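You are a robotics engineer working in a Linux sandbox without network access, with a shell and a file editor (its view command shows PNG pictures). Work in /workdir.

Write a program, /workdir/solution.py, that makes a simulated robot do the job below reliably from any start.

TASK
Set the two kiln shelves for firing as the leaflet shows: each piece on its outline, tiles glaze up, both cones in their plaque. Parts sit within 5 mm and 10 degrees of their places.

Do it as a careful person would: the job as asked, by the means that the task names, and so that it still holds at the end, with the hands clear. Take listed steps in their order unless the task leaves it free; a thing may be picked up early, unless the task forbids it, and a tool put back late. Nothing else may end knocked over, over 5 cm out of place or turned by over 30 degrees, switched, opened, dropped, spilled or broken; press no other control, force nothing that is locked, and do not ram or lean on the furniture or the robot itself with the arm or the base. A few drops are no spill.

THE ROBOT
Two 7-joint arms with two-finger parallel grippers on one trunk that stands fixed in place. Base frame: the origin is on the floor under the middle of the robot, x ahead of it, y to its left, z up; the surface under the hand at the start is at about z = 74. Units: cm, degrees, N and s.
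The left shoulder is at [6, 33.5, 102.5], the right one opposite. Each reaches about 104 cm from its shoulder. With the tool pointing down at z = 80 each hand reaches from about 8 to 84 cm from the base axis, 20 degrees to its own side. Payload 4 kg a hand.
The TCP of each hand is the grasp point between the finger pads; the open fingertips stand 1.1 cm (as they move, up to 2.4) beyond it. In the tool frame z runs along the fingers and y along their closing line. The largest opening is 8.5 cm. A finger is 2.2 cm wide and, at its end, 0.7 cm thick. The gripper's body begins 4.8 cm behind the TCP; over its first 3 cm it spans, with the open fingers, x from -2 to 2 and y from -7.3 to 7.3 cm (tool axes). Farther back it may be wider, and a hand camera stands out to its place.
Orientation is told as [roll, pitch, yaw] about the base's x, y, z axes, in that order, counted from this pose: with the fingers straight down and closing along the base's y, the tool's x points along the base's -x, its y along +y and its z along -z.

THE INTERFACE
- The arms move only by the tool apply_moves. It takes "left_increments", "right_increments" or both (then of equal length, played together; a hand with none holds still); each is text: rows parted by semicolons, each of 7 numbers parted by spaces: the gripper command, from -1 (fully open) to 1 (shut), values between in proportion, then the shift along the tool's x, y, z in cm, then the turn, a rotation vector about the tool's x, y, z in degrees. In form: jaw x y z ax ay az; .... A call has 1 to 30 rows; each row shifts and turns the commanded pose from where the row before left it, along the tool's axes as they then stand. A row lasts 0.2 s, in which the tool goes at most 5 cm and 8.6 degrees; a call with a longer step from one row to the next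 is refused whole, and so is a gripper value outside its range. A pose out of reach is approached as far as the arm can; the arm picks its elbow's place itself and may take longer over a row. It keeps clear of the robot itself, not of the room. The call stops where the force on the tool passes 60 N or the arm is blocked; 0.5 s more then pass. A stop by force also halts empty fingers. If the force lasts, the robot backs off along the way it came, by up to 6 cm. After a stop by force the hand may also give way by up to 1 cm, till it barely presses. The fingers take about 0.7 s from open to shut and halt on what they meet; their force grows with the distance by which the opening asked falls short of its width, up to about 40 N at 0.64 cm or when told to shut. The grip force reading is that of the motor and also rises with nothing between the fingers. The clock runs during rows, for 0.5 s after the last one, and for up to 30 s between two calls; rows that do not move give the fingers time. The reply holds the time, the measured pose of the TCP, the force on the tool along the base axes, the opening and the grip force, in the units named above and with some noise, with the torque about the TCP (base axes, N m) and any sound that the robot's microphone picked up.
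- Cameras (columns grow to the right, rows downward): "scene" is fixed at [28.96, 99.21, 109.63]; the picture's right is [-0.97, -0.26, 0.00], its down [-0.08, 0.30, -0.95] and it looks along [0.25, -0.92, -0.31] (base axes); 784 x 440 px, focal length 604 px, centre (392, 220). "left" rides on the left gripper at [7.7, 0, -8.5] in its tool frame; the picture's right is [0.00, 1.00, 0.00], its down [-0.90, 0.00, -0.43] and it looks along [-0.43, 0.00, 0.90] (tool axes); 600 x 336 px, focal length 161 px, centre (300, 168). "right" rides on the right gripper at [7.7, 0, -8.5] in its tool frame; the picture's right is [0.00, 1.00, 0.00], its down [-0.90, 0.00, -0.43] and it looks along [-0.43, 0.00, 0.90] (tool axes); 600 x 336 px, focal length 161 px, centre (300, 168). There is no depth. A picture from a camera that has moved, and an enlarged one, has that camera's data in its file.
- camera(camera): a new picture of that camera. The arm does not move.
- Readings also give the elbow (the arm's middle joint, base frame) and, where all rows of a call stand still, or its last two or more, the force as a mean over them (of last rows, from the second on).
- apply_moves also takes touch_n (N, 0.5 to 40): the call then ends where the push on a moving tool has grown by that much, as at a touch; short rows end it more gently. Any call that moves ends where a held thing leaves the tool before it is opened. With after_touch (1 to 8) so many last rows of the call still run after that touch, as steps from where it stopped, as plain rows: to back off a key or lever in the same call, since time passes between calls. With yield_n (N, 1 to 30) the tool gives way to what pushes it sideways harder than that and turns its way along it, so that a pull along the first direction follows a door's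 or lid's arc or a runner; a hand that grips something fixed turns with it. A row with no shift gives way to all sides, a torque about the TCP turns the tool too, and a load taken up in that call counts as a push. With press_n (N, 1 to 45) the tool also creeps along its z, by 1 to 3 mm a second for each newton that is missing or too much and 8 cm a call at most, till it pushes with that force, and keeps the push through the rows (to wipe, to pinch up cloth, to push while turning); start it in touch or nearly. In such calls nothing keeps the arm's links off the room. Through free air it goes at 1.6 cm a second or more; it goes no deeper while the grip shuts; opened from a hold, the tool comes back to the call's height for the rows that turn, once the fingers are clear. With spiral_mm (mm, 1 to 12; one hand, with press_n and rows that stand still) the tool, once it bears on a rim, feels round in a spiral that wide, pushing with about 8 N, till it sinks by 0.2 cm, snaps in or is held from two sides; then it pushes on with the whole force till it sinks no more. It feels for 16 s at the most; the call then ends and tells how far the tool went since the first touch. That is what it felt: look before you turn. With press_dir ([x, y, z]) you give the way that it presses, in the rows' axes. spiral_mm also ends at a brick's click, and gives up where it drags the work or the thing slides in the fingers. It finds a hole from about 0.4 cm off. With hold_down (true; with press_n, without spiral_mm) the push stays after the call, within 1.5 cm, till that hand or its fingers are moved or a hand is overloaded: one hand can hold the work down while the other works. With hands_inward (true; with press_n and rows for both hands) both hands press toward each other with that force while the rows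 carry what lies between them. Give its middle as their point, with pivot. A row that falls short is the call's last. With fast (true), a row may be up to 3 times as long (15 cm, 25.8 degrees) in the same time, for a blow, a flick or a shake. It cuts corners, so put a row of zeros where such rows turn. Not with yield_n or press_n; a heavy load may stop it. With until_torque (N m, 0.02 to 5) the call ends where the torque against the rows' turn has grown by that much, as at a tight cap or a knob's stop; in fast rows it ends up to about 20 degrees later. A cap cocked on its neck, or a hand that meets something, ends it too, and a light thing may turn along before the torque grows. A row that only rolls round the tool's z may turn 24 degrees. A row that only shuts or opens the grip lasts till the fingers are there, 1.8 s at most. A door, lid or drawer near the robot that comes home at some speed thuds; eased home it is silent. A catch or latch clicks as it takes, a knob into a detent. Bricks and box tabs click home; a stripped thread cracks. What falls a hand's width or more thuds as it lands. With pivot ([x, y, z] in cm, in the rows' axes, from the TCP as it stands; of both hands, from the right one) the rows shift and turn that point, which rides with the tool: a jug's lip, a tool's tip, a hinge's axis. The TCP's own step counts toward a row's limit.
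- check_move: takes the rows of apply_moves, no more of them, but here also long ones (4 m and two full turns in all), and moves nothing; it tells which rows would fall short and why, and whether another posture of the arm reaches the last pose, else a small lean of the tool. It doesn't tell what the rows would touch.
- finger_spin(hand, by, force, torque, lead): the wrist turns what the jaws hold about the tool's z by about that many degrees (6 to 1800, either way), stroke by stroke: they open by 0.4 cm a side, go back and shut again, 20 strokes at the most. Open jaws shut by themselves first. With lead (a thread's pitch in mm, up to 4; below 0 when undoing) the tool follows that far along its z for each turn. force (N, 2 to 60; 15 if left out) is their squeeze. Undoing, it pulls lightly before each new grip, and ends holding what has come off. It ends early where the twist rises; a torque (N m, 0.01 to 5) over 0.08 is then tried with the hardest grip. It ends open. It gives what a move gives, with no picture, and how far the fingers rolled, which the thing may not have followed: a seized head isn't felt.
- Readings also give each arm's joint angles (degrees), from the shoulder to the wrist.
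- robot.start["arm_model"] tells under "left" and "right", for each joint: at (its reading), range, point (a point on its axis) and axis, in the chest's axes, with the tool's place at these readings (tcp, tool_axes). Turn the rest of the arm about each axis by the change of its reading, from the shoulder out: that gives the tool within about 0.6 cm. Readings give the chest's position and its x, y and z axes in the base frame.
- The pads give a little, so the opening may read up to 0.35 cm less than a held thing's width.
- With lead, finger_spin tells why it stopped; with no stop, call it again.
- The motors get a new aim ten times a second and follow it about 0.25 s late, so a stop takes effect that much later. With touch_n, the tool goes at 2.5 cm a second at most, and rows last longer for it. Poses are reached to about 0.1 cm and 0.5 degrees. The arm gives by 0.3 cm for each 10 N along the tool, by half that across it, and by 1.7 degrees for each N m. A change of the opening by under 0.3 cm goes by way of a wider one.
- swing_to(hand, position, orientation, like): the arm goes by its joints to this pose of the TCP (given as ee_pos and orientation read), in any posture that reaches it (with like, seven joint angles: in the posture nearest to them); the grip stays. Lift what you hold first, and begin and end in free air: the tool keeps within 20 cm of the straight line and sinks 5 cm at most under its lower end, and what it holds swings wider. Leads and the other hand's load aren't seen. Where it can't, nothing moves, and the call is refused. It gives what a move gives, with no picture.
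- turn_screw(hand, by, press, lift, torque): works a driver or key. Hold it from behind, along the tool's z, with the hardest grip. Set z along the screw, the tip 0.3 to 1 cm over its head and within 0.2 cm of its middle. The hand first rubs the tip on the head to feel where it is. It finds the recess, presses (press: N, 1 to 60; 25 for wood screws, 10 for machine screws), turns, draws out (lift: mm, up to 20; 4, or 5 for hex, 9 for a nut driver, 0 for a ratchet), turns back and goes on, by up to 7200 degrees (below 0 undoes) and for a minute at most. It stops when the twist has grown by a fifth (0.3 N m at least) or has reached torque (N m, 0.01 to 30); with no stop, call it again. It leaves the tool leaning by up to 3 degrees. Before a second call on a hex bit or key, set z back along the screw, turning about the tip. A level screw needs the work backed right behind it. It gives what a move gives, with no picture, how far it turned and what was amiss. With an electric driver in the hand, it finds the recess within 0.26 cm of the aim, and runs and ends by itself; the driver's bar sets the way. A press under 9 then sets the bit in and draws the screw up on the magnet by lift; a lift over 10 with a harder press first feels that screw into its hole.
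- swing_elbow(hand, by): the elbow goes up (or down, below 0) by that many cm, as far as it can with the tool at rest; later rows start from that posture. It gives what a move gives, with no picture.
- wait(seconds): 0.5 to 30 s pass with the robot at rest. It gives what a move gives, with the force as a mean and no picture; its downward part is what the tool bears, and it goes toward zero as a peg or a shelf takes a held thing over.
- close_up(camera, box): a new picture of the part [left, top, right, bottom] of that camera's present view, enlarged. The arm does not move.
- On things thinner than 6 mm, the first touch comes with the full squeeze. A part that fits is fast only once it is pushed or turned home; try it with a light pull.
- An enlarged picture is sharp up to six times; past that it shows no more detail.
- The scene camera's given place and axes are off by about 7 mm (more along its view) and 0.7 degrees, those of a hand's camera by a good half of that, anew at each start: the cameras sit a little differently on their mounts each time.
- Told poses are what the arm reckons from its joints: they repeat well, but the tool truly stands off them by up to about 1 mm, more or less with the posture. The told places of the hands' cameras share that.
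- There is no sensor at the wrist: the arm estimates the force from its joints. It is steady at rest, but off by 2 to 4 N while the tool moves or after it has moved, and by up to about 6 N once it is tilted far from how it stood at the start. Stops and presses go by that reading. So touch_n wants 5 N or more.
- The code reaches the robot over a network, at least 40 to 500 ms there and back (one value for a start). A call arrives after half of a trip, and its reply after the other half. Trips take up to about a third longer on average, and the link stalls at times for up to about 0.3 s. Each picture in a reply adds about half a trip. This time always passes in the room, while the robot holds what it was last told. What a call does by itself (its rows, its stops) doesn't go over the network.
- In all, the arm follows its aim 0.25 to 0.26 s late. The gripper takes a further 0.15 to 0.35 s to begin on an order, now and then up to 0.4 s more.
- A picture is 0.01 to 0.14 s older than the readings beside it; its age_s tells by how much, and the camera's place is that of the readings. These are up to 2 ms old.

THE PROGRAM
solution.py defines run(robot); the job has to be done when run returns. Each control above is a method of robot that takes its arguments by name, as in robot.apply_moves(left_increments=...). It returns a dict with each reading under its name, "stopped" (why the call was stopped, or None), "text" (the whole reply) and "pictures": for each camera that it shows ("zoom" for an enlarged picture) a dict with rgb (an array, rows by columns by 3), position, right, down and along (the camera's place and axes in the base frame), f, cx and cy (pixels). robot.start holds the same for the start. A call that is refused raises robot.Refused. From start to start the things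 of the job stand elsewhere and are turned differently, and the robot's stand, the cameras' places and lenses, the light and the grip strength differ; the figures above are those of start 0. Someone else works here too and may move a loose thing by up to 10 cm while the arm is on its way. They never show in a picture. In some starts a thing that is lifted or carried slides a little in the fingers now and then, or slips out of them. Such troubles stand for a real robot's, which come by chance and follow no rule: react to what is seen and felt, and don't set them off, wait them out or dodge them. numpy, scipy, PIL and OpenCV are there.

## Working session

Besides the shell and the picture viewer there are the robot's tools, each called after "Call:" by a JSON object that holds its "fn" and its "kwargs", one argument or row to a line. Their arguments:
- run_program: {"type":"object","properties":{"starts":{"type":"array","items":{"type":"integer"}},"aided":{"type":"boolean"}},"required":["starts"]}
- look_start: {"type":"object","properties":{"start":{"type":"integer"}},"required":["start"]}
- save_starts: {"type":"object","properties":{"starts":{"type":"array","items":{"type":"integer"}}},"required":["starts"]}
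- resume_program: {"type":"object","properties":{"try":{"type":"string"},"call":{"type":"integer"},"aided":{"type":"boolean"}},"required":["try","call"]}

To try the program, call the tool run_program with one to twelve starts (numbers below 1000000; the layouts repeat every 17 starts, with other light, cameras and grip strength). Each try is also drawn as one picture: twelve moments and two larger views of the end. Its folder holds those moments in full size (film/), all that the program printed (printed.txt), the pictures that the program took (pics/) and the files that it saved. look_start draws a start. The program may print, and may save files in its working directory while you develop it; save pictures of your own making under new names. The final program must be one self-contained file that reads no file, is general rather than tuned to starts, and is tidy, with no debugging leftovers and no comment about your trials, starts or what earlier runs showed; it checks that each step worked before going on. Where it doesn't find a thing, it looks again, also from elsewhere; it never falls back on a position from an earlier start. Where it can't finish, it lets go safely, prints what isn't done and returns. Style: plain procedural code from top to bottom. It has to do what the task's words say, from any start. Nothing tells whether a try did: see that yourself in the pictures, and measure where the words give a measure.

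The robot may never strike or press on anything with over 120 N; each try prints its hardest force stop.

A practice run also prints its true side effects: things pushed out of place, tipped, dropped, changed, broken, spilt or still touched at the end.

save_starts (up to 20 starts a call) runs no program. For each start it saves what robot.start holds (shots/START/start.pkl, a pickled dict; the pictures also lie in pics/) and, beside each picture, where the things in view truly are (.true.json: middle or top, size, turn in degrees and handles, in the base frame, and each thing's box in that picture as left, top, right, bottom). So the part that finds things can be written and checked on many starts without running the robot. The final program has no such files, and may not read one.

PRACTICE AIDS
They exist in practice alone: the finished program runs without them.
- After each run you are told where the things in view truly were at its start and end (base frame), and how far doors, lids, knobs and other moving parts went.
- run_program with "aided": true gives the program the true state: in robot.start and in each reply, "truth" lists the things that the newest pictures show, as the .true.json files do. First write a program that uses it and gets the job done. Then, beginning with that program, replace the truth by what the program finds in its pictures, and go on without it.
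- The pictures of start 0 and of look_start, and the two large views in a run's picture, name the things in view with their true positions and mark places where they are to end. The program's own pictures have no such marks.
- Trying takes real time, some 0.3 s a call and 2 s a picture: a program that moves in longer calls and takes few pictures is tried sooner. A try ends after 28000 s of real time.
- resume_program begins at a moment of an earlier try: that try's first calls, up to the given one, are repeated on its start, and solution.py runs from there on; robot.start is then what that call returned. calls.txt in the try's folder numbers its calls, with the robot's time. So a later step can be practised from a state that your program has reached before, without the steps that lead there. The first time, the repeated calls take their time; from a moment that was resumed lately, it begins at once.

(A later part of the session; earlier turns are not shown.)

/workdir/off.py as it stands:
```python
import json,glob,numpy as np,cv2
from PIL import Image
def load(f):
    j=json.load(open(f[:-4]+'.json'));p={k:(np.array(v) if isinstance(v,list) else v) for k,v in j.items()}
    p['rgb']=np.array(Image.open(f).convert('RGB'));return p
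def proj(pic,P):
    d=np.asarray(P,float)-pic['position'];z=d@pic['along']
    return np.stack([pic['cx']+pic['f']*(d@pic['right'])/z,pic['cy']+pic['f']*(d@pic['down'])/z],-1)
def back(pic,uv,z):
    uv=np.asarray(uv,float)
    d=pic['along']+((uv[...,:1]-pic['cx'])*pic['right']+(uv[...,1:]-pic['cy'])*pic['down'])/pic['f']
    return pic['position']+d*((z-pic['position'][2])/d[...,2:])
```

```bash
cd /workdir; cat src/p6_plan.py
```

```text
# ---------------------------------------------------------------- choosing how to move a piece

HOVER = 6.5
APPROACH = 1.8
RELEASE = 0.6


@lru_cache(None)
def grips(kind, posture):
    """The ways to hold a piece that lies so: the tool's pose in its frame, the width held, and a cost.

    The steeply pitched ones can bring a fallen piece back to its feet."""
    form, rest, found = FORMS[kind], resting(kind, posture), []
    pitches, slack, bite = (0, 12, 22, 32, 45, -12, -22, -32), form["slack"], form["bite"]
    if posture != "upright":
        pitches, slack, bite = (0, 22, 45, 52, 58, -32, -38), [*slack, 0.6, -0.6], BITE + 0.08
    for (facing, width), pitch, offset in product(form["holds"], pitches, slack):
        closing, lean = rest[:3, :3] @ heading(facing + 90), np.sin(np.radians(pitch))
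        if abs(closing[2]) < 0.1:
            tip = heading(bearing(closing) - 90) * (offset + 0.6 * lean) + (bite + 1.1 * abs(lean)) * UP
            G = inv(rest) @ tool_pose(*tip, bearing(closing) - 90, pitch) @ pose(z=-fingertip(width))
            rights = pitch > 50 or (pitch < -30 and not form["flat"] and G[2, 2] < 0)
            cost = max(pitch / 8, -pitch / 5) + abs(offset) + 3 * (width - form["holds"][0][1])
            found.append({"G": G, "width": width, "cost": cost,
                          "handy": cost < 4.5 if posture == "upright" else rights and (form["flat"] or G[2, 2] < 0)})
    return found


def grips_at(kind, T):
    return grips(kind, posture_of(kind, T))


def all_turns(kind, T):
    turns = FORMS[kind]["turns"]
    return [T @ pose(yaw=360 * k / turns) for k in range(turns)]


def crowding(gaps, things):
    """A cost for these gaps, and the loose pieces that would first have to be moved away."""
    blockers = [thing for thing, gap in zip(things, gaps) if gap < 0.3]
    if any(thing["kind"] not in PIECES or thing["seat"] is not None for thing in blockers):
        return np.inf, []
    return 8 * np.max(1 - gaps[gaps >= 0.3], initial=0) + 30 * len(blockers), blockers


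def room_at(piece, T, grip, opening, arriving):
    """The crowding of the hand, opened by that much, at the piece's pose T; if arriving, of the piece too."""
    body = placed(T, FORMS[piece["kind"]]["solids"])
    fingers = hand_at(T @ grip["G"], grip["width"] + opening)
    floor, lowest = levels(body)[0], levels(fingers)[0]
    if lowest < floor + 0.05 or abs((T @ grip["G"])[2, 1]) > 0.35:
        return np.inf, []
    things = [t for t in others(piece, *load_on(piece)) if levels(t["solids"])[1] > floor + 0.3
              and not (t["kind"] == SEATS[piece["kind"]][0] and levels(t["solids"])[1] < lowest and floor > t["T"][2, 3] + 0.2)]
    return crowding(gaps_to(fingers + body * arriving, things), things)


def arm_cost(hand, T):
    return (strain(hand, T) + strain(hand, moved(T, HOVER * UP))) / 2


def best_plan(pieces, goals):
    """The cheapest way for one hand to bring one of the pieces to one of the goals (pose, cost), or None."""
    holds, options = grips_at(pieces[0]["kind"], pieces[0]["T"]), []
    for (g, grip), hand in product(enumerate(holds), SIDE):
        if min(strain(hand, piece["T"] @ grip["G"]) for piece in pieces) == np.inf:
            continue
        puts = [(cost + arm_cost(hand, goal @ grip["G"]), k) for k, (goal, cost) in enumerate(goals)
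                if (goal @ grip["G"])[2, 2] < -0.5]
        for p, piece in enumerate(pieces):
            pick = piece["T"] @ grip["G"]
            way = apart(ARMS[hand]["aim"], moved(pick, HOVER * UP))
            cost = grip["cost"] + arm_cost(hand, pick) + min(way @ [0.3, 0.1], 2) + way[0] / 50
            options += [(cost + put + norm(goals[k][0][:3, 3] - pick[:3, 3]) / 20, hand, p, g, k) for put, k in puts]

    @lru_cache(None)
    def picking(p, g):
        rooms = [(*room_at(pieces[p], pieces[p]["T"], holds[g], o, False), o) for o in (1.4, RELEASE)]
        return min(rooms, key=lambda room: room[0] - 2 * room[2])

    @lru_cache(None)
    def putting(p, g, k):
        return room_at(pieces[p], goals[k][0], holds[g], RELEASE, True)

    best, least = None, np.inf
    for cost, hand, p, g, k in sorted(options):
        if cost >= least:
            break
        (near, blockers, opening), (far, more) = picking(p, g), putting(p, g, k)
        if cost + near + far < least:
            least = cost + near + far
            best = {"hand": hand, "piece": pieces[p], "grip": holds[g], "opening": opening,
                    "goal": goals[k][0], "blockers": blockers + more, "cost": least,
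                    "sites": [pieces[p]["T"][:3, 3], goals[k][0][:3, 3]]}
    return best


def free_spots(piece, shunned=(), posture=None):
    """Goals on the bare table that both hands reach, away from the shunned points."""
    rest = resting(piece["kind"], posture or posture_of(piece["kind"], piece["T"]))
    spots = np.array(list(product(range(34, 72, 3), range(-42, 43, 3), [TABLE["z"] + 0.5])))
    gaps = np.min([(spots @ s["planes"][:, :3].T + s["planes"][:, 3]).max(axis=1)
                   for thing in others(piece) for s in thing["bulk"]], axis=0) - radius_of(piece["kind"])
    costs = np.maximum(0, 7 - gaps) * 1.5 + np.maximum(0, np.max([norm(spots - shoulder(h), axis=1) for h in SIDE], axis=0) - 68) / 3
    costs += np.where(gaps > 2, 0, np.inf)
    for point in shunned:
        costs += np.maximum(0, 20 - norm((spots - point)[:, :2], axis=1)) * 2
    goals = []
    while len(goals) < 48 and costs.min() < np.inf:
        spot = spots[costs.argmin()]
        goals += [(pose(*spot[:2], TABLE["z"], yaw) @ rest, costs.min()) for yaw in range(0, 360, 30)]
        costs[norm(spots - spot, axis=1) < 12] = np.inf
    return goals


def drags(piece):
    """The ways to press shut fingertips on the top of a piece that is not standing tall."""
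    kind, corners = piece["kind"], piece["solids"][0]["corners"]
    if FORMS[kind]["flat"] or posture_of(kind, piece["T"]) != "upright":
        height = corners[:, 2].max()
        top = 0.85 * corners[corners[:, 2] > height - 0.4].mean(axis=0) + 0.15 * corners.mean(axis=0)
        for facing, pitch in product(range(0, 360, 30), (0, 15, 30, 45)):
            cos, sin, _ = heading(pitch)
            corner = tool_pose(*top[:2], height + 0.4, facing, pitch)
            yield {"start": corner @ pose(1.1 * (pitch > 0), 0, -fingertip(0.3)), "gap": 0.3, "shut": None,
                   "askew": 0, "cost": pitch / 15}


def pinches(piece):
    """The grips on a standing piece set on askew, so that it may turn as the fingers shut."""
    kind = piece["kind"]
    if not FORMS[kind]["flat"] and posture_of(kind, piece["T"]) == "upright":
        for grip, askew in product(grips(kind, "upright"), (14, -14, 26, -26, 38, -38, 48, -48)):
            cos, sin, _ = heading(abs(askew))
            yield {"start": piece["T"] @ pose(yaw=askew) @ grip["G"], "askew": askew, "shut": grip["width"] - 1,
                   "gap": min((grip["width"] + 2.2 * sin) / cos, 2 * radius_of(kind)) + 0.8,
                   "cost": abs(askew) / 3 + grip["cost"] / 3}


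def grip_cost(piece, T):
    """What the easiest handy grip on the piece would cost at this pose. Out of reach, nearer counts as better."""
    least = min(norm((T[:3, 3] - shoulder(hand))[:2]) for hand in SIDE) - 40
    least = least if least > 33 else 60 if piece["astray"] else np.inf
    holds = [grip for grip in grips_at(piece["kind"], T) if grip["handy"]]
    costs = [grip["cost"] + min(arm_cost(hand, T @ grip["G"]) for hand in SIDE) for grip in holds]
    for k in np.argsort(costs):
        if costs[k] < least:
            least = min(least, costs[k] + room_at(piece, T, holds[k], RELEASE, True)[0])
    return least


def swept(solids, shift):
    return [solid(s["corners"], s["corners"] + shift) for s in solids]


def slide(piece, askew, pull, things):
    """Where the piece ends if it is turned and drawn so, what that costs, and the loose pieces in its way."""
    kind, T = piece["kind"], piece["T"]
    end = laid_flat(kind, moved(T @ pose(yaw=askew), pull))
    middle, floor = middle_of(kind, end), levels(piece["solids"])[0]
    if not (floor - 2.5 < floor_at(middle, 0) < floor + 0.3 and middle[0] > 33 and abs(middle[1]) < 62):
        return end, np.inf, []
    core = [solid(0.8 * s["corners"] + 0.2 * middle_of(kind, T)) for s in piece["solids"]]
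    nearing = gaps_to(swept(core, pull), things) < gaps_to(core, things) - 0.05
    met = [thing for thing, nearer in zip(things, nearing) if nearer]
    cost, blockers = crowding(gaps_to(swept(piece["solids"] + placed(moved(end, -pull), FORMS[kind]["solids"]), pull), met), met)
    # A leaning piece is drawn downhill; a tile on its edge is drawn so that it tips over with its glaze up.
    on_edge = FORMS[kind]["flat"] and abs(end[2, 2]) < 0.5
    downhill = (-T[:3, 2] if on_edge else T[:3, :3] @ end[2, :3]) * [1, 1, 0]
    cost += 50 * (norm(downhill) - downhill @ pull / norm(pull)) + abs(norm(pull) - 7) / 3
    return end, cost + grip_cost(piece, end) if cost < np.inf else cost, blockers


def plan_tow(piece):
    """How to draw a piece that no hand can lift along the table to where one can, or None."""
    above = [t for t in others(piece) if levels(t["solids"])[1] > levels(piece["solids"])[0] + 0.3]
    slides, options = {}, []
    for hold, hand in product([*drags(piece), *pinches(piece)], SIDE):
        start = hold["start"]
        cost = hold["cost"] + arm_cost(hand, start)
        if cost < np.inf and crowding(gaps_to(hand_at(start, hold["gap"]), above), above)[0] < np.inf:
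            inward = bearing(shoulder(hand) - start[:3, 3])
            ways = [way for way in range(0, 360, 30) if not hold["askew"] or abs(wrap(way - inward)) < 45]
            for way, length in product(ways, (2, 4, 7, 11, 16)):
                pull, key = heading(way) * length, (hold["askew"], way, length)
                if key not in slides:
                    slides[key] = slide(piece, hold["askew"], pull, above)
                end, onward, blockers = slides[key]
                if onward < np.inf:
                    options.append({**hold, "hand": hand, "pull": pull, "end": end, "blockers": blockers,
                                    "sites": [start[:3, 3], end[:3, 3]],
                                    "cost": cost + onward + arm_cost(hand, moved(start, pull))})
    best, least = None, np.inf
    for plan in sorted(options, key=lambda plan: plan["cost"])[:300]:
        if plan["cost"] < least:
            near, blockers = crowding(gaps_to(swept(hand_at(plan["start"], plan["gap"]), plan["pull"]), above), above)
            if plan["cost"] + near < least:
                best, least = {**plan, "blockers": plan["blockers"] + blockers}, plan["cost"] + near
    return best
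```

```bash
cd /workdir; cat src/p7_pieces.py
```

```text
# ---------------------------------------------------------------- looking over the table

def survey_views(robot, shift):
    """Pictures of the whole table, from places that differ by the shift."""
    for hand, side in SIDE.items():
        take_turn(robot, hand)
        for x, y, z, pitch in ((44, 13, 24, 5), (63, 13, 21, 38), (66, 42, 21, 38), (44, 42, 24, 5)):
            goal = tool_pose(x + shift / 2, side * (y - shift), TABLE["z"] + z - shift / 3, 3 * shift * side, pitch)
            travel(robot, hand, goal, FULL_GAP) if THINGS else go(robot, hand, goal)
            yield look(robot, hand)


def view_pose(hand, target, distance, turn, pitch):
    """The tool pose from which the camera, turned that far from outward, has the target well in view."""
    T = tool_pose(0, 0, 0, bearing(target - shoulder(hand)) + turn, pitch)
    return moved(T, target - carry(T @ ARMS[hand]["camera"], [0, -0.2 * distance, distance]))


def nearer_hand(point):
    return min(SIDE, key=lambda hand: norm(point - shoulder(hand)))


def watch(robot, hand, point, distance=21, turn=0):
    """Bring the camera over that point, as nearly so turned as the arm and the room allow."""
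    goals = [(view_pose(hand, point, distance + farther, turn + aside, pitch), abs(aside) / 10 + abs(pitch - 12) / 8 + farther)
             for aside, pitch, farther in product((0, 45, -45, 90, -90), (0, 12, 25, 40), (0, 6))]
    goal = min(goals, key=lambda g: g[1] + way_cost(hand, [g[0], g[0]], FULL_GAP))[0]
    take_turn(robot, hand)
    return travel(robot, hand, goal, FULL_GAP)


def calibrate(robot, hand):
    """Learn how the camera sits on the hand, from views of the nearest shelf from several sides."""
    shelf = min(shelves(), key=lambda s: norm(s["T"][:3, 3] - shoulder(hand)))
    take_turn(robot, hand)
    views = []
    for turn, pitch, distance in ((-95, 12, 24), (0, 20, 29), (0, 0, 18), (95, 12, 22)):
        goal = view_pose(hand, shelf["T"][:3, 3] + 2 * UP, distance, turn, pitch)
        if strain(hand, goal) < np.inf and travel(robot, hand, goal, FULL_GAP):
            views.append(look_closely(robot, hand, shelf["solids"]))
    return len(views) > 2 and fit_mount(views, shelf)


def survey(robot):
    """Find the shelves, the leaflet and the pieces, and calibrate both cameras."""
    for shift in (0, 8, -8):
        views = [sort_colours(view) for view in survey_views(robot, shift)]
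        forget(*THINGS)
        for kind, T in (("bottom shelf", find_shelf(views, "bottom shelf", TABLE["z"])), ("leaflet", find_leaflet(views)),
                        ("upper shelf", find_shelf(views, "upper shelf", TABLE["z"] + STAND_HEIGHT))):
            if T is not None:
                remember(kind, T)
        if len(THINGS) == 3 and all(calibrate(robot, hand) for hand in ("left", "right")):
            TABLE["z"] = the("bottom shelf")["T"][2, 3]
            set_pose(the("leaflet"), refine(views, "leaflet", the("leaflet")["T"], reaches=(1.2, 0.8, 0.5, 0.3))[0])
            remember("wall", pose(*the("leaflet")["T"][:3, 3]))
            remember("stand", moved(the("upper shelf")["T"], -STAND_HEIGHT * UP))
            for view in views:
                study(view)
            return True
    return False


def search(robot, kinds, shift):
    """Look over the table again until another loose piece of these kinds shows."""
    known = sum(len(loose(kind)) for kind in kinds)
    for view in survey_views(robot, shift):
        study(view)
        if sum(len(loose(kind)) for kind in kinds) > known:
            return


def find_again(robot, shelf):
    """Find a shelf that may have been moved, from up to three sides."""
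    kind, before, hand, views = shelf["kind"], shelf["T"], nearer_hand(shelf["T"][:3, 3]), []
    for turn, distance in ((0, 34), (60, 30), (-60, 30)):
        watch(robot, hand, before[:3, 3], distance, turn)
        views.append(sort_colours(look(robot, hand)))
        for T in (fit_shelf(views, kind, before, screens_for(shelf)), find_shelf(views, kind, before[2, 3])):
            if T is not None:
                set_pose_with_load(shelf, min(all_turns(kind, T), key=lambda P: apart(P, before)[1]))
                study(views[-1])
                shelf["lost"] = False
                return True
    return False


def shelves_in_place(robot):
    return all(find_again(robot, shelf) for shelf in shelves() if shelf["lost"])


# ---------------------------------------------------------------- picking and putting

def loose(kind):
    return [piece for piece in all_of(kind) if piece["seat"] is None and not piece["lost"]]


def empty_seats(kinds):
    taken = [(thing["kind"], thing["seat"]) for thing in THINGS if not thing["lost"]]
    return [place for place in seats_of(kinds) if place not in taken]


def seat_poses(kind, seat):
    """The poses in which a piece sits right on that seat. The second cone leans the way of the first."""
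    T = the(SEATS[kind][0])["T"] @ SEATS[kind][1][seat]
    if kind != "cone":
        return all_turns(kind, T)
    first = [cone for cone in all_of(kind) if cone["seat"] not in (None, seat) and not cone["lost"]]
    return [P for P in (T, T @ pose(yaw=180)) if all(P[:3, 0] @ cone["T"][:3, 0] > 0 for cone in first)]


def sits(piece, seat, distance, angle):
    errors = [apart(piece["T"], T) for T in seat_poses(piece["kind"], seat)]
    return any(e[0] < distance and e[1] < angle for e in errors)


def holding(hand, grip):
    return -0.6 < ARMS[hand]["gap"] - grip["width"] < 0.4


def rise(robot, hand, by=HOVER):
    T = moved(ARMS[hand]["aim"], by * UP)
    return go(robot, hand, T, T)


def let_go(robot, hand, grip):
    ARMS[hand]["load"] = []
    set_gap(robot, hand, grip["width"] + RELEASE)
    rise(robot, hand)


def confirm(robot, hand, piece):
    """Look at a piece under the hand. Gives it, measured anew, or one like it that lies there; else None."""
    kind, spot = piece["kind"], piece["T"]
    view = study(look(robot, hand))
    there = [p for p in all_of(kind) if not p["lost"] and apart(p["T"], spot)[0] < 2]
    if there:
        close = look_closely(robot, hand, there[0]["solids"])
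        if kind == "cone":
            fits = [refine([close], kind, there[0]["T"] @ pose(yaw=yaw), screens_for(there[0])) for yaw in (0, 90, 180, 270)]
            LOG.append(("cone turns", [round(f[1], 2) for f in fits]))
            set_pose(there[0], max(fits, key=lambda fit: fit[1])[0])
        if measure(close, there[0]) or measure(view, there[0]):
            return there[0], view
    forget(*there, piece)
    return None, view


def pick(robot, plan, goals):
    """Look at the piece from close above and take it. Gives the plan by which it is held, or None."""
    for _ in range(4):
        hand = plan["hand"]
        take_turn(robot, hand)
        hover = moved(plan["piece"]["T"] @ plan["grip"]["G"], HOVER * UP)
        if not travel(robot, hand, hover, plan["grip"]["width"] + 1.4):
            return None
        piece = confirm(robot, hand, plan["piece"])[0]
        plan = piece and best_plan([piece], goals)
        if not plan or plan["blockers"] or any(shelf["lost"] for shelf in shelves()):
            return None
        grip = plan["grip"]
        target = piece["T"] @ grip["G"]
        if plan["hand"] == hand and np.all(apart(moved(target, HOVER * UP), hover) < (1.5, 12)):
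            break
    else:
        return None
    arm = ARMS[hand]
    arm["asked"] = grip["width"] + plan["opening"]
    over = moved(target, HOVER * UP)
    go(robot, hand, over, over, moved(target, 1.5 * UP), target, target, touch_n=10)
    if apart(arm["at"], target)[0] < 0.35:
        set_gap(robot, hand, grip["width"] - 1.2)
        if holding(hand, grip):
            forget(piece)
            arm["load"] = placed(inv(grip["G"]), FORMS[piece["kind"]]["solids"])
            return plan
    print(f"The {piece['kind']} was not where the fingers closed; looking again.")
    let_go(robot, hand, grip)
    return None


def pose_in_hand(view, kind, G):
    """Where the held piece really is, given how it was last held; None if it is not seen in the fingers."""
    tips = ARMS[view["hand"]]["at"] @ pose(z=2)
    expected = ARMS[view["hand"]]["at"] @ inv(G)

    def fit(x, z, turn, spread):
        slid = tips @ pose(x - 0.6 * z, 0, z, pitch=turn) @ inv(tips) @ expected
        T, share = refine([view], kind, slid, spread=spread, frame=tips, reaches=(0.25, 0.2, 0.12, 0.1))
        return T, share, share + closeness(view, kind, T) - apart(T, expected) @ [0.08, 0.012]

    T, share, score = fit(0, 0, 0, (0.4, 0.15, 0.05, 0.2, 0.3, 0.5))
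    if score < 1.7:
        slides = [fit(x, z, turn, (0.8, 0.15, 0.08, 0.3, 0.5 + abs(turn), 0.5))
                  for x, z, turn in product((0, 0.35, -0.35, 0.7, -0.7, 1.1), (0, 0.5, 1), (0, 5, -5, 14, -14))]
        T, share, _ = max([(T, share, score + 0.25), *slides], key=lambda fit: fit[2])
        LOG.append(("gain", round(max(s[2] for s in slides) - score, 2)))
    LOG.append(("in hand " + kind, untwist(inv(tips) @ T @ inv(expected) @ tips).round(2), round(share, 2), round(score, 2)))
    return T if share > 0.4 else None


def line_up(robot, hand, kind, G, support, seat):
    """Steer the held piece to just over its seat, a pose on the support. Gives how it is held, or None."""
    arm, fine = ARMS[hand], support["kind"] == "plaque"
    for _ in range(5):
        close = look_closely(robot, hand, placed(arm["at"], arm["load"]) + support["solids"] * fine)
        T = pose_in_hand(close, kind, G)
        if T is None:
            return None
        if not fine:
            # The fingers centre a piece as they let go of it, and a small shift along them is half noise.
            x, y, _ = (T - arm["at"] @ inv(G))[:3, 3] @ arm["at"][:3, :3]
            T = moved(T, -arm["at"][:3, :3] @ [np.clip(x / 2, -0.1, 0.1), y, 0])
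        G = inv(T) @ arm["at"]
        arm["load"] = placed(inv(G), FORMS[kind]["solids"])
        if support["solids"] and not measure(close if fine else look(robot, hand), support, placed(arm["at"], arm["load"])):
            support["lost"] = True
            return None
        over = moved(support["T"] @ seat @ G, APPROACH * UP)
        if np.all(apart(over, arm["at"]) < (0.4, 4)):
            return G
        if not go(robot, hand, over, over):
            return None


def lower(robot, hand, target):
    """Lower the held piece gently, making good on the way what the arm is off. Tells how much too high it stops."""
    arm = ARMS[hand]
    if go(robot, hand, *[moved(target, 1.2 * UP)] * 2):
        arm["aim"] = arm["at"]
        go(robot, hand, *(moved(target, height * UP) for height in (1.1, 0.5, 0.2, 0, 0)), touch_n=8)
    LOG.append(("lowered to", (ARMS[hand]["at"][:3, 3] - target[:3, 3]).round(2)))
    return arm["at"][2, 3] - target[2, 3]


def put(robot, plan, support=None):
    """Carry the held piece to its goal and set it down. Gives the piece, if it was let go there."""
    hand, kind, grip, G = plan["hand"], plan["piece"]["kind"], plan["grip"], plan["grip"]["G"]
    support = support or {"kind": "table", "T": np.eye(4), "solids": []}
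    seat = inv(support["T"]) @ plan["goal"]
    for _ in range(3):
        arrived = travel(robot, hand, moved(support["T"] @ seat @ G, APPROACH * UP))
        G = line_up(robot, hand, kind, G, support, seat) if arrived and holding(hand, grip) else None
        if G is None or not holding(hand, grip):
            break
        if lower(robot, hand, support["T"] @ seat @ G) < 0.55:
            piece = remember(kind, support["T"] @ seat, range=np.inf)
            let_go(robot, hand, grip)
            return piece
    if holding(hand, grip):
        set_aside_held(robot, plan)
    else:
        print(f"The {kind} slipped out of the fingers; looking for it.")
        let_go(robot, hand, grip)
        study(look(robot, hand))


def set_aside_held(robot, plan):
    """Put what the hand holds down on the bare table."""
    hand, grip, piece = plan["hand"], plan["grip"], plan["piece"]
    goals = [(cost + arm_cost(hand, T @ grip["G"]) + room_at(piece, T, grip, RELEASE, True)[0], k, T)
             for k, (T, cost) in enumerate([*free_spots(piece), (piece["T"], 5)])]
    goal = min(goals)[2]
    travel(robot, hand, moved(goal @ grip["G"], 2 * UP))
    go(robot, hand, goal @ grip["G"], touch_n=8)
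    let_go(robot, hand, grip)
    remember(piece["kind"], goal, range=np.inf)


def tow(robot, piece, hand):
    """Look at the piece, set the fingers down behind it or round it, and draw it along the table."""
    watch(robot, hand, piece["T"][:3, 3])
    piece = confirm(robot, hand, piece)[0]
    plan = piece and plan_tow(piece)
    if not plan or plan["blockers"]:
        return
    hand, start, pull = plan["hand"], plan["start"], plan["pull"]
    take_turn(robot, hand)
    if travel(robot, hand, moved(start, HOVER * UP), plan["gap"]) and go(robot, hand, start, start, touch_n=10):
        set_gap(robot, hand, plan["shut"])
        go(robot, hand, moved(start, pull), touch_n=15)
        set_gap(robot, hand, plan["gap"])
        back = -0.7 * pull / norm(pull) * (plan["shut"] == plan["gap"])
        set_pose(piece, moved(plan["end"], (ARMS[hand]["at"] - start)[:3, 3] * [1, 1, 0] - pull + back))
        go(robot, hand, moved(ARMS[hand]["aim"], back))
    rise(robot, hand)
    watch(robot, hand, piece["T"][:3, 3])
    confirm(robot, hand, piece)


def clear_way(robot, plan, depth=0):
    blocker = plan["blockers"][0]
    return depth < 3 and shift_aside(robot, blocker, free_spots(blocker, plan["sites"]), depth + 1)


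def shift_aside(robot, piece, goals, depth=0):
    """Move a loose piece to one of these goals on the table, or else tow it. Tells whether anything was tried."""
    plan = best_plan([piece], goals) or plan_tow(piece)
    if not plan:
        return False
    if plan["blockers"]:
        return clear_way(robot, plan, depth)
    if "pull" in plan:
        tow(robot, piece, plan["hand"])
        return True
    plan = pick(robot, plan, goals)
    piece = plan and put(robot, plan)
    if piece:
        confirm(robot, plan["hand"], piece)
    return True


def relay(robot, piece, goals):
    """Bring a piece that no hand can take straight to its seat to a spot from where one can."""
    ways = [(hand, grip["G"], grip["cost"] + arm_cost(hand, goal @ grip["G"]) + room_at(piece, goal, grip, RELEASE, True)[0])
            for grip, hand, (goal, _) in product(grips(piece["kind"]), SIDE, goals) if grip["cost"] < 3]
    spots = [(T, cost + min(arm_cost(hand, T @ G) + onward for hand, G, onward in ways)) for T, cost in free_spots(piece)]
    spots = [(T, cost) for T, cost in spots if cost < np.inf]
    return bool(spots) and shift_aside(robot, piece, spots)


def check_seat(robot, hand, piece, seat):
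    """Measure a piece against what it lies on, and give it the seat if it sits right."""
    piece, view = confirm(robot, hand, piece)
    if piece and measure(view, the(SEATS[piece["kind"]][0])):
        LOG.append(("seat", piece["kind"], seat, np.min([apart(piece["T"], T) for T in seat_poses(piece["kind"], seat)], axis=0).round(2)))
        tries = CHECKS[piece["kind"], seat] = CHECKS.get((piece["kind"], seat), 0) + 1
        piece["seat"] = seat if sits(piece, seat, min(0.27 + 0.04 * tries, 0.4), min(4 + tries, 7.5)) else None
    if piece:
        piece["checked"] = True


def review(robot, piece, seat):
    """Go and see whether this piece sits right on that seat."""
    hand = nearer_hand(piece["T"][:3, 3])
    watch(robot, hand, piece["T"][:3, 3])
    check_seat(robot, hand, piece, seat)


def plan_seat(kind, seat):
    """The goals of a seat, the pieces that may go there, and the best plan for it."""
    goals = [(T, 0) for T in seat_poses(kind, seat)]
    pieces = [p for p in loose(kind) if apart(p["T"], goals[0][0])[0] < 3] or loose(kind)
    return goals, pieces, best_plan(pieces, goals)


def fill_seat(robot, kind, seat):
    """One attempt at getting a piece onto this seat. Tells whether there was anything to try."""
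    goals, pieces, plan = plan_seat(kind, seat)
    if sits(pieces[0], seat, 0.6, 10) and "checked" not in pieces[0]:
        review(robot, pieces[0], seat)
        return True
    if not plan:
        return any(relay(robot, piece, goals) for piece in pieces)
    if plan["blockers"]:
        return clear_way(robot, plan)
    plan = pick(robot, plan, goals)
    piece = plan and put(robot, plan, the(SEATS[kind][0]))
    if piece:
        check_seat(robot, plan["hand"], piece, seat)
    return True


def awkward(kind):
    """Whether the next piece of this kind cannot go straight to its seat."""
    plan = loose(kind) and empty_seats([kind]) and plan_seat(*empty_seats([kind])[0])[2]
    return not plan or bool(plan["blockers"])


def fill_next(robot, kinds):
    """One attempt at one of the empty seats of these kinds. Tells whether there was anything to try."""
    return any(loose(kind) and fill_seat(robot, kind, seat) for kind, seat in empty_seats(sorted(kinds, key=awkward)))


def inspect(robot, shelf, kinds):
    """Look at a shelf from two sides. What does not sit right on it any more loses its seat."""
    hand, views = nearer_hand(shelf["T"][:3, 3]), []
    for turn in (-45, 45):
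        watch(robot, hand, shelf["T"][:3, 3] + 3 * UP, 25, turn)
        study(look(robot, hand))
        views.append(look_closely(robot, hand, shelf["solids"] + solids_of(t for t in THINGS if t["kind"] in kinds)))
    set_pose_with_load(shelf, refine_finely(views, shelf["kind"], shelf["T"], screens_for(shelf))[0])
    for piece in [p for kind in kinds for p in all_of(kind) if p["seat"] is not None]:
        T, share = refine_finely(views, piece["kind"], piece["T"], screens_for(piece))
        set_pose(piece, T)
        piece["inspected"] = True
        LOG.append(("inspect", piece["kind"], piece["seat"], round(share, 2), piece["lost"], np.min([apart(T, P) for P in seat_poses(piece["kind"], piece["seat"])], axis=0).round(2)))
        if share < 0.4 or piece["lost"] or not sits(piece, piece["seat"], 0.4, 7.5):
            piece["seat"] = None
            piece.pop("checked", None)
```

```bash
cd /workdir; cat src/p8_shelf.py src/p9_run.py; cat dev.py
```

```text
# ---------------------------------------------------------------- the upper shelf, pressed between both hands

STANDOFF = 0.7
SQUEEZE = 1.3
SHELF_LIFT = 3.2


def shelf_holds():
    """The ways to set parted fingers against a side of the shelf. Leaning, they reach a little under it."""
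    length, width, _ = FORMS["upper shelf"]["size"]
    fingers = [(5, 0, 1.9), (5, 0, 1.2), (2.5, 0, 1.9), (2.5, 0, 1.2), *product([4], (9, -9), [1.7]), *product([2.5], (19, -19), [1.6])]
    for side, lean, camera, (gap, roll, depth) in product((0, 90, 180, 270), (12, 7, 2), (1, -1), fingers):
        edge = heading(side) * (width if side % 180 else length) / 2
        G = tool_pose(*edge, side + 90 + 90 * camera, camera * lean) @ pose(roll=roll)
        cost = (12 - lean) / 2 + (camera < 0) + 4 * (1.9 - depth) + (5 - gap) + abs(roll) / 8 + 2 * bool(side % 180)
        yield {"side": side, "camera": camera, "gap": gap, "cost": cost,
               "G": G @ pose(-1.1 * camera, 0, depth - fingertip(gap))}


def held_at(S, hold, inward=0.0):
    return S @ moved(hold["G"], -inward * heading(hold["side"]))


def glide(A, B, rows):
    step = untwist(inv(A) @ B)
    return [A @ twist(step * s * s * (3 - 2 * s)) for s in np.arange(1, rows + 1) / rows]


def shelf_stops(start, goal):
    high = goal[2, 3] + SHELF_LIFT
    return [start, moved(start, (high - start[2, 3]) * UP), moved(goal, SHELF_LIFT * UP), goal]


def arm_line(hand, T):
    wrist, elbow = raised_elbow(hand, T)
    joints = [shoulder(hand), elbow, wrist, T[:3, 3] - 12 * T[:3, 2]]
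    return np.vstack([np.linspace(a, b, 10) for a, b in zip(joints, joints[1:])])


def hand_options(hand, route, things):
    """The holds with which this hand can follow the shelf along the route."""
    for hold in shelf_holds():
        poses = [held_at(S, hold) for S in route]
        cost = hold["cost"] + max(strain(hand, T) for T in poses)
        if cost < np.inf:
            spots = [*poses[::3], poses[-1], *(held_at(S, hold, -STANDOFF) for S in (route[0], route[-1]))]
            near, blockers = crowding(gaps_to([s for T in spots for s in hand_at(T, hold["gap"])], things), things)
            if near < np.inf:
                yield {**hold, "cost": cost + near, "blockers": blockers, "arm": np.array([arm_line(hand, T) for T in poses])}


def plan_shelf(shelf, refused):
    """The cheapest goal and pair of holds by which both hands can carry the shelf onto the props, or None."""
    plans = []
    for g, goal in enumerate(seat_poses("upper shelf", 0)):
        stops = shelf_stops(shelf["T"], goal)
        route = [*stops[:2], *glide(*stops[1:3], 8), goal]
        plans += [{"goal": goal, "left": a, "right": b, "cost": a["cost"] + b["cost"],
                   "blockers": a["blockers"] + b["blockers"],
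                   "name": (g, a["side"], a["camera"], b["camera"])}
                  for a, b in product(*(hand_options(hand, route, others(shelf)) for hand in SIDE))
                  if abs(a["side"] - b["side"]) == 180]
    best, least = None, np.inf
    for plan in sorted(plans, key=lambda p: p["cost"]):
        if plan["cost"] >= least:
            break
        between = norm(plan["left"]["arm"][:, :, None] - plan["right"]["arm"][:, None], axis=3).min()
        cost = plan["cost"] + 2 * max(0, 18 - between) + 10 * refused.count(plan["name"])
        if between > 11 and cost < least and distances(*(hand_at(plan[h]["G"], plan[h]["gap"]) for h in SIDE)).min() > 2:
            sites = [held_at(S, plan[hand])[:3, 3] for S in (shelf["T"], plan["goal"]) for hand in SIDE]
            best, least = {**plan, "sites": sites, "between": between}, cost
    return best


def go_both(robot, goals, rows=5):
    return play(robot, {hand: glide(ARMS[hand]["aim"], T, rows) + [T] for hand, T in goals.items()})


def shelf_paths(stops):
    """Both hands' rows for taking what is between them through these poses."""
    path = [S for A, B in zip(stops, stops[1:]) for S in glide(A, B, int(np.clip(apart(A, B) @ [0.7, 0.2], 8, 45)))]
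    return {hand: [S @ inv(stops[0]) @ arm["aim"] for S in path] for hand, arm in ARMS.items()}


def see_shelf(robot, shelf):
    """Look at the shelf with both hands. Tells whether it is about where it was thought to be."""
    views = [look(robot, hand) for hand in SIDE]
    T, share = refine_widely(views, "upper shelf", shelf["T"], (1, 1, 0.5, 2, 2, 3))
    LOG.append(("see shelf", untwist(inv(shelf["T"]) @ T).round(2), round(share, 2)))
    if share > 0.5:
        set_pose(shelf, T)
    return share > 0.5


def move_shelf(robot, shelf, aim):
    """Take the held shelf to that pose. Tells whether the arms got there."""
    held = inv(ARMS["left"]["aim"]) @ shelf["T"]
    arrived = play(robot, shelf_paths([shelf["T"], aim]))
    set_pose(shelf, ARMS["left"]["aim"] @ held)
    return arrived


def open_hands(robot, plan, shelf):
    """Ease the pressure on both sides alike, so that the shelf stays put, then step away and up."""
    go_both(robot, {hand: arm["at"] for hand, arm in ARMS.items()})
    go_both(robot, {hand: moved(arm["aim"], STANDOFF * shelf["T"][:3, :3] @ heading(plan[hand]["side"]))
                    for hand, arm in ARMS.items()})
    go_both(robot, {hand: moved(arm["aim"], HOVER * UP) for hand, arm in ARMS.items()})


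def reach_shelf(robot, shelf, plan):
    """Bring both hands over their holds. Tells whether the shelf and the room round it are still as planned."""
    before = shelf["T"]
    for hand in SIDE:
        park(robot, hand)
    for hand in sorted(SIDE, key=lambda h: -held_at(before, plan[h])[0, 3]):
        lift_elbow(robot, hand)
        if not travel(robot, hand, moved(held_at(before, plan[hand], -STANDOFF), (HOVER + 1) * UP), plan[hand]["gap"]):
            return False
    for hand in SIDE:
        study(look(robot, hand))
    shelf["lost"] = not see_shelf(robot, shelf)
    beside = [s for hand in SIDE for s in hand_at(held_at(shelf["T"], plan[hand], -STANDOFF), plan[hand]["gap"])]
    return not any(s["lost"] for s in shelves()) and gaps_to(beside, others(shelf)).min() > 0.15


def press_shelf(robot, shelf, plan):
    """Lower both hands beside the shelf and press on it. Tells whether it is held and the arms can carry it."""
    for hand in SIDE:
        beside = held_at(shelf["T"], plan[hand], -STANDOFF)
        over = moved(beside, HOVER * UP)
        if not go(robot, hand, over, over, beside, beside, touch_n=10):
            return False
    go_both(robot, {hand: held_at(shelf["T"], plan[hand], SQUEEZE) for hand in SIDE}, 8)
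    pressure = np.mean([ARMS[hand]["force"] @ shelf["T"][:3, :3] @ heading(plan[hand]["side"]) for hand in SIDE])
    paths = shelf_paths(shelf_stops(shelf["T"], plan["goal"]))
    report = robot.check_move(**increments({hand: path[::-3][::-1] for hand, path in paths.items()}))
    LOG.append(("pressure", pressure, report["text"]))
    return pressure > 10 and "every row is in reach" in report["text"]


def carry_shelf(robot, shelf, plan):
    """Carry the held shelf onto the props, looking at it on the way. If it does not follow, take it back."""
    stops = shelf_stops(shelf["T"], plan["goal"])
    for k, aim in enumerate([stops[1], stops[2], moved(stops[3], UP)]):
        if not (move_shelf(robot, shelf, aim) and see_shelf(robot, shelf) and np.all(apart(shelf["T"], aim) < (1.5, 8))):
            for back in stops[k::-1]:
                move_shelf(robot, shelf, back)
            return
    move_shelf(robot, shelf, moved(stops[3], -0.3 * UP))
    set_pose(shelf, stops[3])


def set_upper_shelf(robot):
    """Get the upper shelf onto the props. Tells whether it sits right."""
    shelf, refused = the("upper shelf"), []
    for _ in range(10):
        plan = shelves_in_place(robot) and plan_shelf(shelf, refused)
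        if not plan:
            return False
        if plan["blockers"]:
            refused += [] if clear_way(robot, plan) else [plan["name"]]
            continue
        if reach_shelf(robot, shelf, plan):
            if press_shelf(robot, shelf, plan):
                carry_shelf(robot, shelf, plan)
            open_hands(robot, plan, shelf)
            shelf["lost"] = not see_shelf(robot, shelf)
            if not shelf["lost"] and sits(shelf, 0, 0.3, 2):
                set_pose(shelf, pose(*shelf["T"][:2, 3], plan["goal"][2, 3], bearing(shelf["T"][:, 0])))
                shelf["seat"] = 0
                return True
        refused.append(plan["name"])
    return False


# ---------------------------------------------------------------- the job

def load_shelf(robot, name, steps):
    """Seat the kinds of pieces step by step, until a last look finds them all in place."""
    kinds, shifts = [kind for step in steps for kind in step], [8, -8, 0, 8]
    for _ in range(4 * len(seats_of(kinds)) + 20):
        if not shelves_in_place(robot):
            break
        step = next((step for step in steps if empty_seats(step)), None)
        doubted = [piece for kind in kinds for piece in all_of(kind) if piece["lost"] and piece["seat"] is not None]
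        if doubted:
            review(robot, doubted[0], doubted[0]["seat"])
        elif not step:
            if all("inspected" in piece for kind in kinds for piece in all_of(kind) if piece["seat"] is not None):
                return True
            inspect(robot, the(name), kinds)
        elif not fill_next(robot, step):
            if not shifts:
                break
            search(robot, step, shifts.pop(0))
    return False


def run(robot):
    take_readings(robot.start)
    for hand, arm in ARMS.items():
        arm["aim"] = arm["at"]
        arm["first view"] = make_view(hand, robot.start["pictures"][hand])
    done = (survey(robot) and load_shelf(robot, "bottom shelf", [["hexagon"], ["prop"]]) and set_upper_shelf(robot)
            and load_shelf(robot, "upper shelf", [["plaque"], ["liner", "oblong"], ["cone"]]))
    for hand in SIDE:
        park(robot, hand)
    missing = ", ".join(kind for kind, _ in empty_seats(SEATS))
    print("Both shelves are set." if done else f"Not done. Not in place: {missing}.")


# ================= development wrapper
import pickle, time, traceback, copy
_out = open('log.txt', 'w')
def _p(*a):
    print(*a, file=_out); _out.flush()
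class _Log:
    def append(self, x): _p('   ', *x)
LOG = _Log()
_N = [0]
class _Robot:
    def __init__(s, r): s.r = r; s.start = r.start; s.Refused = r.Refused
    def __getattr__(s, k):
        def f(**kw):
            _N[0] += 1
            if _N[0] > 800: raise SystemExit('call cap')
            if k in ('camera', 'close_up'):
                pickle.dump(dict(ARMS={h: {q: v for q, v in a.items() if q != 'first view'} for h, a in ARMS.items()}, TABLE=TABLE, hand=kw['camera'],
                                 THINGS=[{q: v for q, v in t.items() if q not in ('solids', 'bulk')} for t in THINGS]), open('st%03d.pkl' % _N[0], 'wb'))
            r = getattr(s.r, k)(**kw)
            extra = [l for l in r['text'].split('\n') if not l.startswith(('left_', 'right_', 'chest', 'clock')) and 'allow' not in l] if k not in ('camera', 'close_up') else ''
            hs = [h for h in SIDE if h + '_increments' in kw and k == 'apply_moves']
            _p(_N[0], k, kw.get('camera', ''), r.get('clock', ''), *['%s n%d %s %s gap %.2f F%s j%s' % (h, kw[h + '_increments'].count(';') + 1, r[h + '_ee_pos'], r[h + '_orientation'], r[h + '_finger_gap'], r[h + '_contact_force'], [round(q) for q in r[h + '_joint angles']]) for h in hs], r['stopped'] or '', extra or '')
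            if r.get('truth'): pickle.dump(r['truth'], open('tr%03d.pkl' % _N[0], 'wb'))
            return r
        return f
_print = print
def print(*a, **k):
    _print(*a, **k)
    if 'file' not in k: _print('>>>', *a, file=_out)
def _show():
    _p('THINGS', '; '.join('%s %s %d%s%s' % (t['kind'], t['T'][:3, 3].round(1), bearing(t['T'][:, 0]), ' LOST' * bool(t['lost']), '' if t['seat'] is None else ' s%d' % t['seat']) for t in THINGS))
def _trace(name, after=None):
    g = globals()[name]
    def f(*a, **k):
        t = time.process_time(); r = g(*a, **k)
        if after: after(r, a, time.process_time() - t)
        return r
    globals()[name] = f
_trace('best_plan', lambda r, a, t: _p('  plan %.2fs' % t, a[0][0]['kind'], len(a[0]), r and (r['hand'], r['piece']['T'][:3, 3].round(1).tolist(), tool_numbers(r['grip']['G']).round(1).tolist(), r['opening'], r['goal'][:3, 3].round(1).tolist(), round(r['cost'], 1), [b['kind'] for b in r['blockers']])))
_trace('survey', lambda r, a, t: (_show(), _p('mounts', [untwist(m['mount']).round(2) for m in ARMS.values()], TABLE)))
_trace('plan_shelf', lambda r, a, t: _p('  shelf plan %.2fs' % t, r and (r['name'], round(r['cost'], 1), round(r['between'], 1), [(r[h]['side'], r[h]['gap'], tool_numbers(r[h]['G']).round(1).tolist(), [b['kind'] for b in r[h]['blockers']]) for h in SIDE])))
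_trace('plan_tow', lambda r, a, t: _p('  rake plan %.2fs' % t, r and (r['hand'], tool_numbers(r['start']).round(1).tolist(), r['pull'].round(1).tolist(), round(r['gap'], 1), round(r['shut'], 1), round(r['cost'], 1), [b['kind'] for b in r['blockers']])))
_trace('load_shelf', lambda r, a, t: _show())
_run = run
def run(robot):
    t = time.time()
    try: _run(_Robot(robot))
    finally:
        _show(); _p('real', time.time() - t, 'cpu', time.process_time())
def _resume(robot, folder, n):
    s = pickle.load(open(f'/workdir/runs/{folder}/st{n:03d}.pkl', 'rb')); TABLE.update(s['TABLE'])
    for h in SIDE:
        ARMS[h].update(s['ARMS'][h]); ARMS[h]['first view'] = {'hand': h, 'f': s.get('f', {}).get(h, 161), 'centre': np.array([299.5, 167.5]), 'image': np.zeros((336, 600, 3))}
    for t in s['THINGS']: remember(t.pop('kind'), t.pop('T'), **t)
```

```bash
cd /workdir; cat ed.py; cat offl.py | head -60; cat x1.py; cat lg.sh sm.sh; grep -h THINGS runs/029_start36/log.txt | head -1 | cut -c1-1200
```

```text
def sub(f,a,b):
    f='/workdir/src/'+f if not f.startswith('/') else f
    s=open(f).read();assert s.count(a)>=1,(f,a);open(f,'w').write(s.replace(a,b))
def between(f,a,b,new):
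    f='/workdir/src/'+f if not f.startswith('/') else f
    s=open(f).read();i=s.index(a);k=s.index(b,i) if b else len(s);open(f,'w').write(s[:i]+new+s[k:])
import re,glob,json,pickle,sys,time
exec(''.join(open(f).read() for f in sorted(glob.glob('/workdir/src/p*.py'))))
from off import load
from PIL import Image
np.set_printoptions(suppress=True,linewidth=200)
def fview(f,hand=None,gap=8.5,pic=None):
    p=pic or load(f);hand=hand or ('left' if 'left' in f else 'right')
    T=np.eye(4);T[:3]=np.c_[Rotation.from_matrix(np.c_[p['right'],p['down'],p['along']]).as_matrix(),p['position']]
    for h,a in ARMS.items(): a['at']=T@inv(CAMERA) if h==hand else pose(0,SIDE[h]*200,200);a['gap']=gap
    v=make_view(hand,p);v['rgb']=p['rgb'];return v
COL={'hexagon':(255,120,200),'prop':(255,255,0),'cone':(255,128,0),'plaque':(160,40,20),'liner':(140,60,255),'oblong':(0,220,0)}
def draw(v,things=None,scale=1.5,masks=False):
    im=(v['rgb'] if 'rgb' in v else v['image'].astype(np.uint8)).copy()
    if masks:
        im//=3
        im[v['colours']['table']]=(40,40,90);im[v['colours']['pale']]=(200,200,200)
        for k,c in COL.items(): im[v['colours'][k]]=c
    im=cv2.resize(im,None,fx=scale,fy=scale,interpolation=cv2.INTER_NEAREST if masks else cv2.INTER_CUBIC)
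    for t in (THINGS if things is None else things):
        f=FORMS[t['kind']];T=t['T']
        P=carry(T,f['points']) if len(f['points']) else carry(T,dots(ring(f['solids'][0]['corners'][:4]),0.5)[0])
        if len(f['points']): P=P[~hidden(eye(v)[:3,3],P,placed(T,f['solids']),-0.02)]
        P=P[in_sight(v,P)]
        for p in project(v,P): cv2.circle(im,tuple((((p+.5)*scale-.5)*16).astype(int)),10,(0,255,255) if t.get('lost') else (255,0,0),-1,cv2.LINE_AA,4)
    return im
def sheet(ims,cols=2,out='my/m.png'):
    ims=list(ims)+[np.zeros_like(ims[0])]*(-len(ims)%cols)
    Image.fromarray(np.vstack([np.hstack(ims[i:i+cols]) for i in range(0,len(ims),cols)])).save(out)
def show():
    for t in THINGS: print(t['kind'],t['T'][:3,3].round(1),round(bearing(t['T'][:,0])),'LOST' if t.get('lost') else '',end='; ')
    print()
def state(d,n):
    s=pickle.load(open(f'{d}/st{n:03d}.pkl','rb'));THINGS.clear();TABLE.update(s['TABLE'])
    for h in SIDE: ARMS[h].update(s['ARMS'][h])
    for t in s['THINGS']: remember(t.pop('kind'),t.pop('T'),**t)
    num=lambda q:int(re.findall(r'\d+',q.split('/')[-1])[0]);sts=sorted(map(num,glob.glob(f'{d}/st*.pkl')))
    f=sorted([q for q in glob.glob(f'{d}/pics/*.png') if '/000_' not in q],key=num)[sts.index(n)-len(sts)];p=load(f);v=make_view(s['hand'],p);v['rgb']=p['rgb'];return v
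def crop(v,things,P,w=150,size=600,masks=False):
    k=size/w;im=draw(v,things,k,masks);u,r=(project(v,np.array(P))*k).astype(int)
    im=np.pad(im,((size,size),(size,size),(0,0)));h=size//2
    return im[r+size-h:r+size+h,u+size-h:u+size+h]
def load_pose(arm,kind):
    c=arm['load'][0]['corners'];f=FORMS[kind]['solids'][0]['corners'];k=min(len(c),len(f));c=c[:k];f=f[:k]
    R=Rotation.align_vectors(c-c.mean(0),f-f.mean(0))[0].as_matrix();Gi=np.eye(4);Gi[:3,:3]=R;Gi[:3,3]=c.mean(0)-R@f.mean(0)
    return arm['at']@Gi
def dots8(segments,spacing):
    P=[a+(b-a)*(k+1)/9 for a,b in segments for k in range(8)];W=[(b-a)/norm(b-a) for a,b in segments for k in range(8)]
    return np.array(P).reshape(-1,3),np.array(W).reshape(-1,3)
def pfit(items,fn,p0,sp,reaches=(.25,.2,.12,.1,.08),ps=(.2,.2,.03,3)):
    """items: (view,T,screens); every view gets its own small offset"""
    global dots
    old=dots;dots=dots8
    p0=np.array(p0,float);n=len(p0);x=np.zeros(n+4*len(items))
    P=lambda y,i:items[i][1]@pose(*y[n+4*i:n+4*i+4])
    for reach in reaches:
        f=fn(*(p0+x[:n]));found=[find_edges(it[0],f,P(x,i),reach,it[2]) for i,it in enumerate(items)]
        w=np.concatenate([e['weight'] for e in found if e])
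        def res(y):
            f=fn(*(p0+y[:n]));return np.concatenate([misses([{**e,'points':f['points'][e['seen']]}],P(y,i)) for i,e in enumerate(found) if e])
        x=solve(res,w,x,list(sp)+list(ps)*len(items),reach/2)
def _run(robot):
    _resume(robot, '029_start36', 326)
    take_readings(robot.start)
    for a in ARMS.values(): a['aim'] = a['at']; a['load'] = []
    hand = 'left'; arm = ARMS[hand]
    study(look(robot, hand)); _show()
    for k, (gap, force, pitch, pull) in enumerate(((2.5, 8, 0, (0, 7, 0)), (0, 6, 25, (0, 4, 0)))):
        piece = sorted(all_of('oblong'), key=lambda p: -p['T'][1, 3])[k]
        top = piece['T'][:3, 3] + 1.03 * UP
        T = tool_pose(*top + (0.4 + 1.1 * np.sin(np.radians(pitch))) * UP, -90, pitch) @ pose(z=-fingertip(max(gap, 0.3)))
        travel(robot, hand, moved(T, HOVER * UP), gap)
        go(robot, hand, T, T)
        go(robot, hand, moved(T, -1.2 * UP), touch_n=force, pace=0.1)
        go(robot, hand, moved(arm['aim'], pull), pace=0.25, press_n=force, press_dir=(-UP @ T[:3, :3]).tolist())
        arm['aim'] = arm['at']
        rise(robot, hand)
        watch(robot, hand, top)
        study(look(robot, hand)); _show()
#!/bin/bash
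# compact log view: lg.sh folder [from] [to]
grep -vE '^    (prop|cone|hexagon|plaque|liner|oblong) \[' runs/$1/log.txt | sed -E 's/np\.float64//g; s/apply_moves +//; s/ j\[[^]]*\]//g' | awk -v a=${2:-0} -v b=${3:-99999} '/^[0-9]/{n=$1} n+0>=a && n+0<=b' | cut -c1-${4:-170}
#!/bin/bash
# summary of a run folder
for d in "$@"; do f=runs/$d/log.txt; echo "== $d $(tail -1 $f | cut -c1-40)"
sed 's/np.float64//g' $f | awk '/^[0-9]/{n=$1} /^>>>|shelf plan|rake plan|pressure|shelf lost|stopped in|out of reach/{print n": "substr($0,1,170); next} /^    seat/{gsub(/[][]/,""); if ($4>0.24||$5>4) print n": "$0} /^    inspect/{gsub(/[][]/,""); if ($6>0.3||$7>4||$4<0.55||$5=="True") print n": "$0} /lowered to/{gsub(/[][]/,""); if ($5>0.25) print n": "$0} /in hand/{gsub(/[][]/,""); if ($4>0.45||$4<-0.45||$8>3||$8<-3||$10<0.55) print n": "$0}'
done
THINGS bottom shelf [51.5 -5.8 74. ] 2; leaflet [79.8 13.3 74. ] 0; upper shelf [51.  33.6 77.4] 96; wall [79.8 13.3 74. ] 0; stand [51.  33.6 73.9] 96; prop [61.8 11.9 74. ] 44; prop [42.8 12.6 74. ] 28; plaque [32.6 51.4 74. ] 98; cone [48.5 54.4 74. ] -162; hexagon [ 63.2 -28.3  74. ] 22; hexagon [ 51.8 -27.2  74. ] 60; hexagon [ 41.6 -25.5  74. ] 55; prop [71.8  2.4 74. ] 62; prop [ 71.5 -13.8  74. ] 67; oblong [67.1 22.8 74. ] 126; oblong [63.7 35.9 74. ] 140; liner [76.  41.2 74. ] 155; liner [76.3 28.7 74. ] 91; hexagon [ 86.3 -15.2  74. ] 21; hexagon [ 76.5 -25.6  74. ] 32; cone [93.6 43.8 74. ] 11; hexagon [ 61.3 -44.6  74. ] 30; hexagon [ 49.1 -38.9  74. ] 21; hexagon [ 85.4 -37.3  74. ] 18
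```

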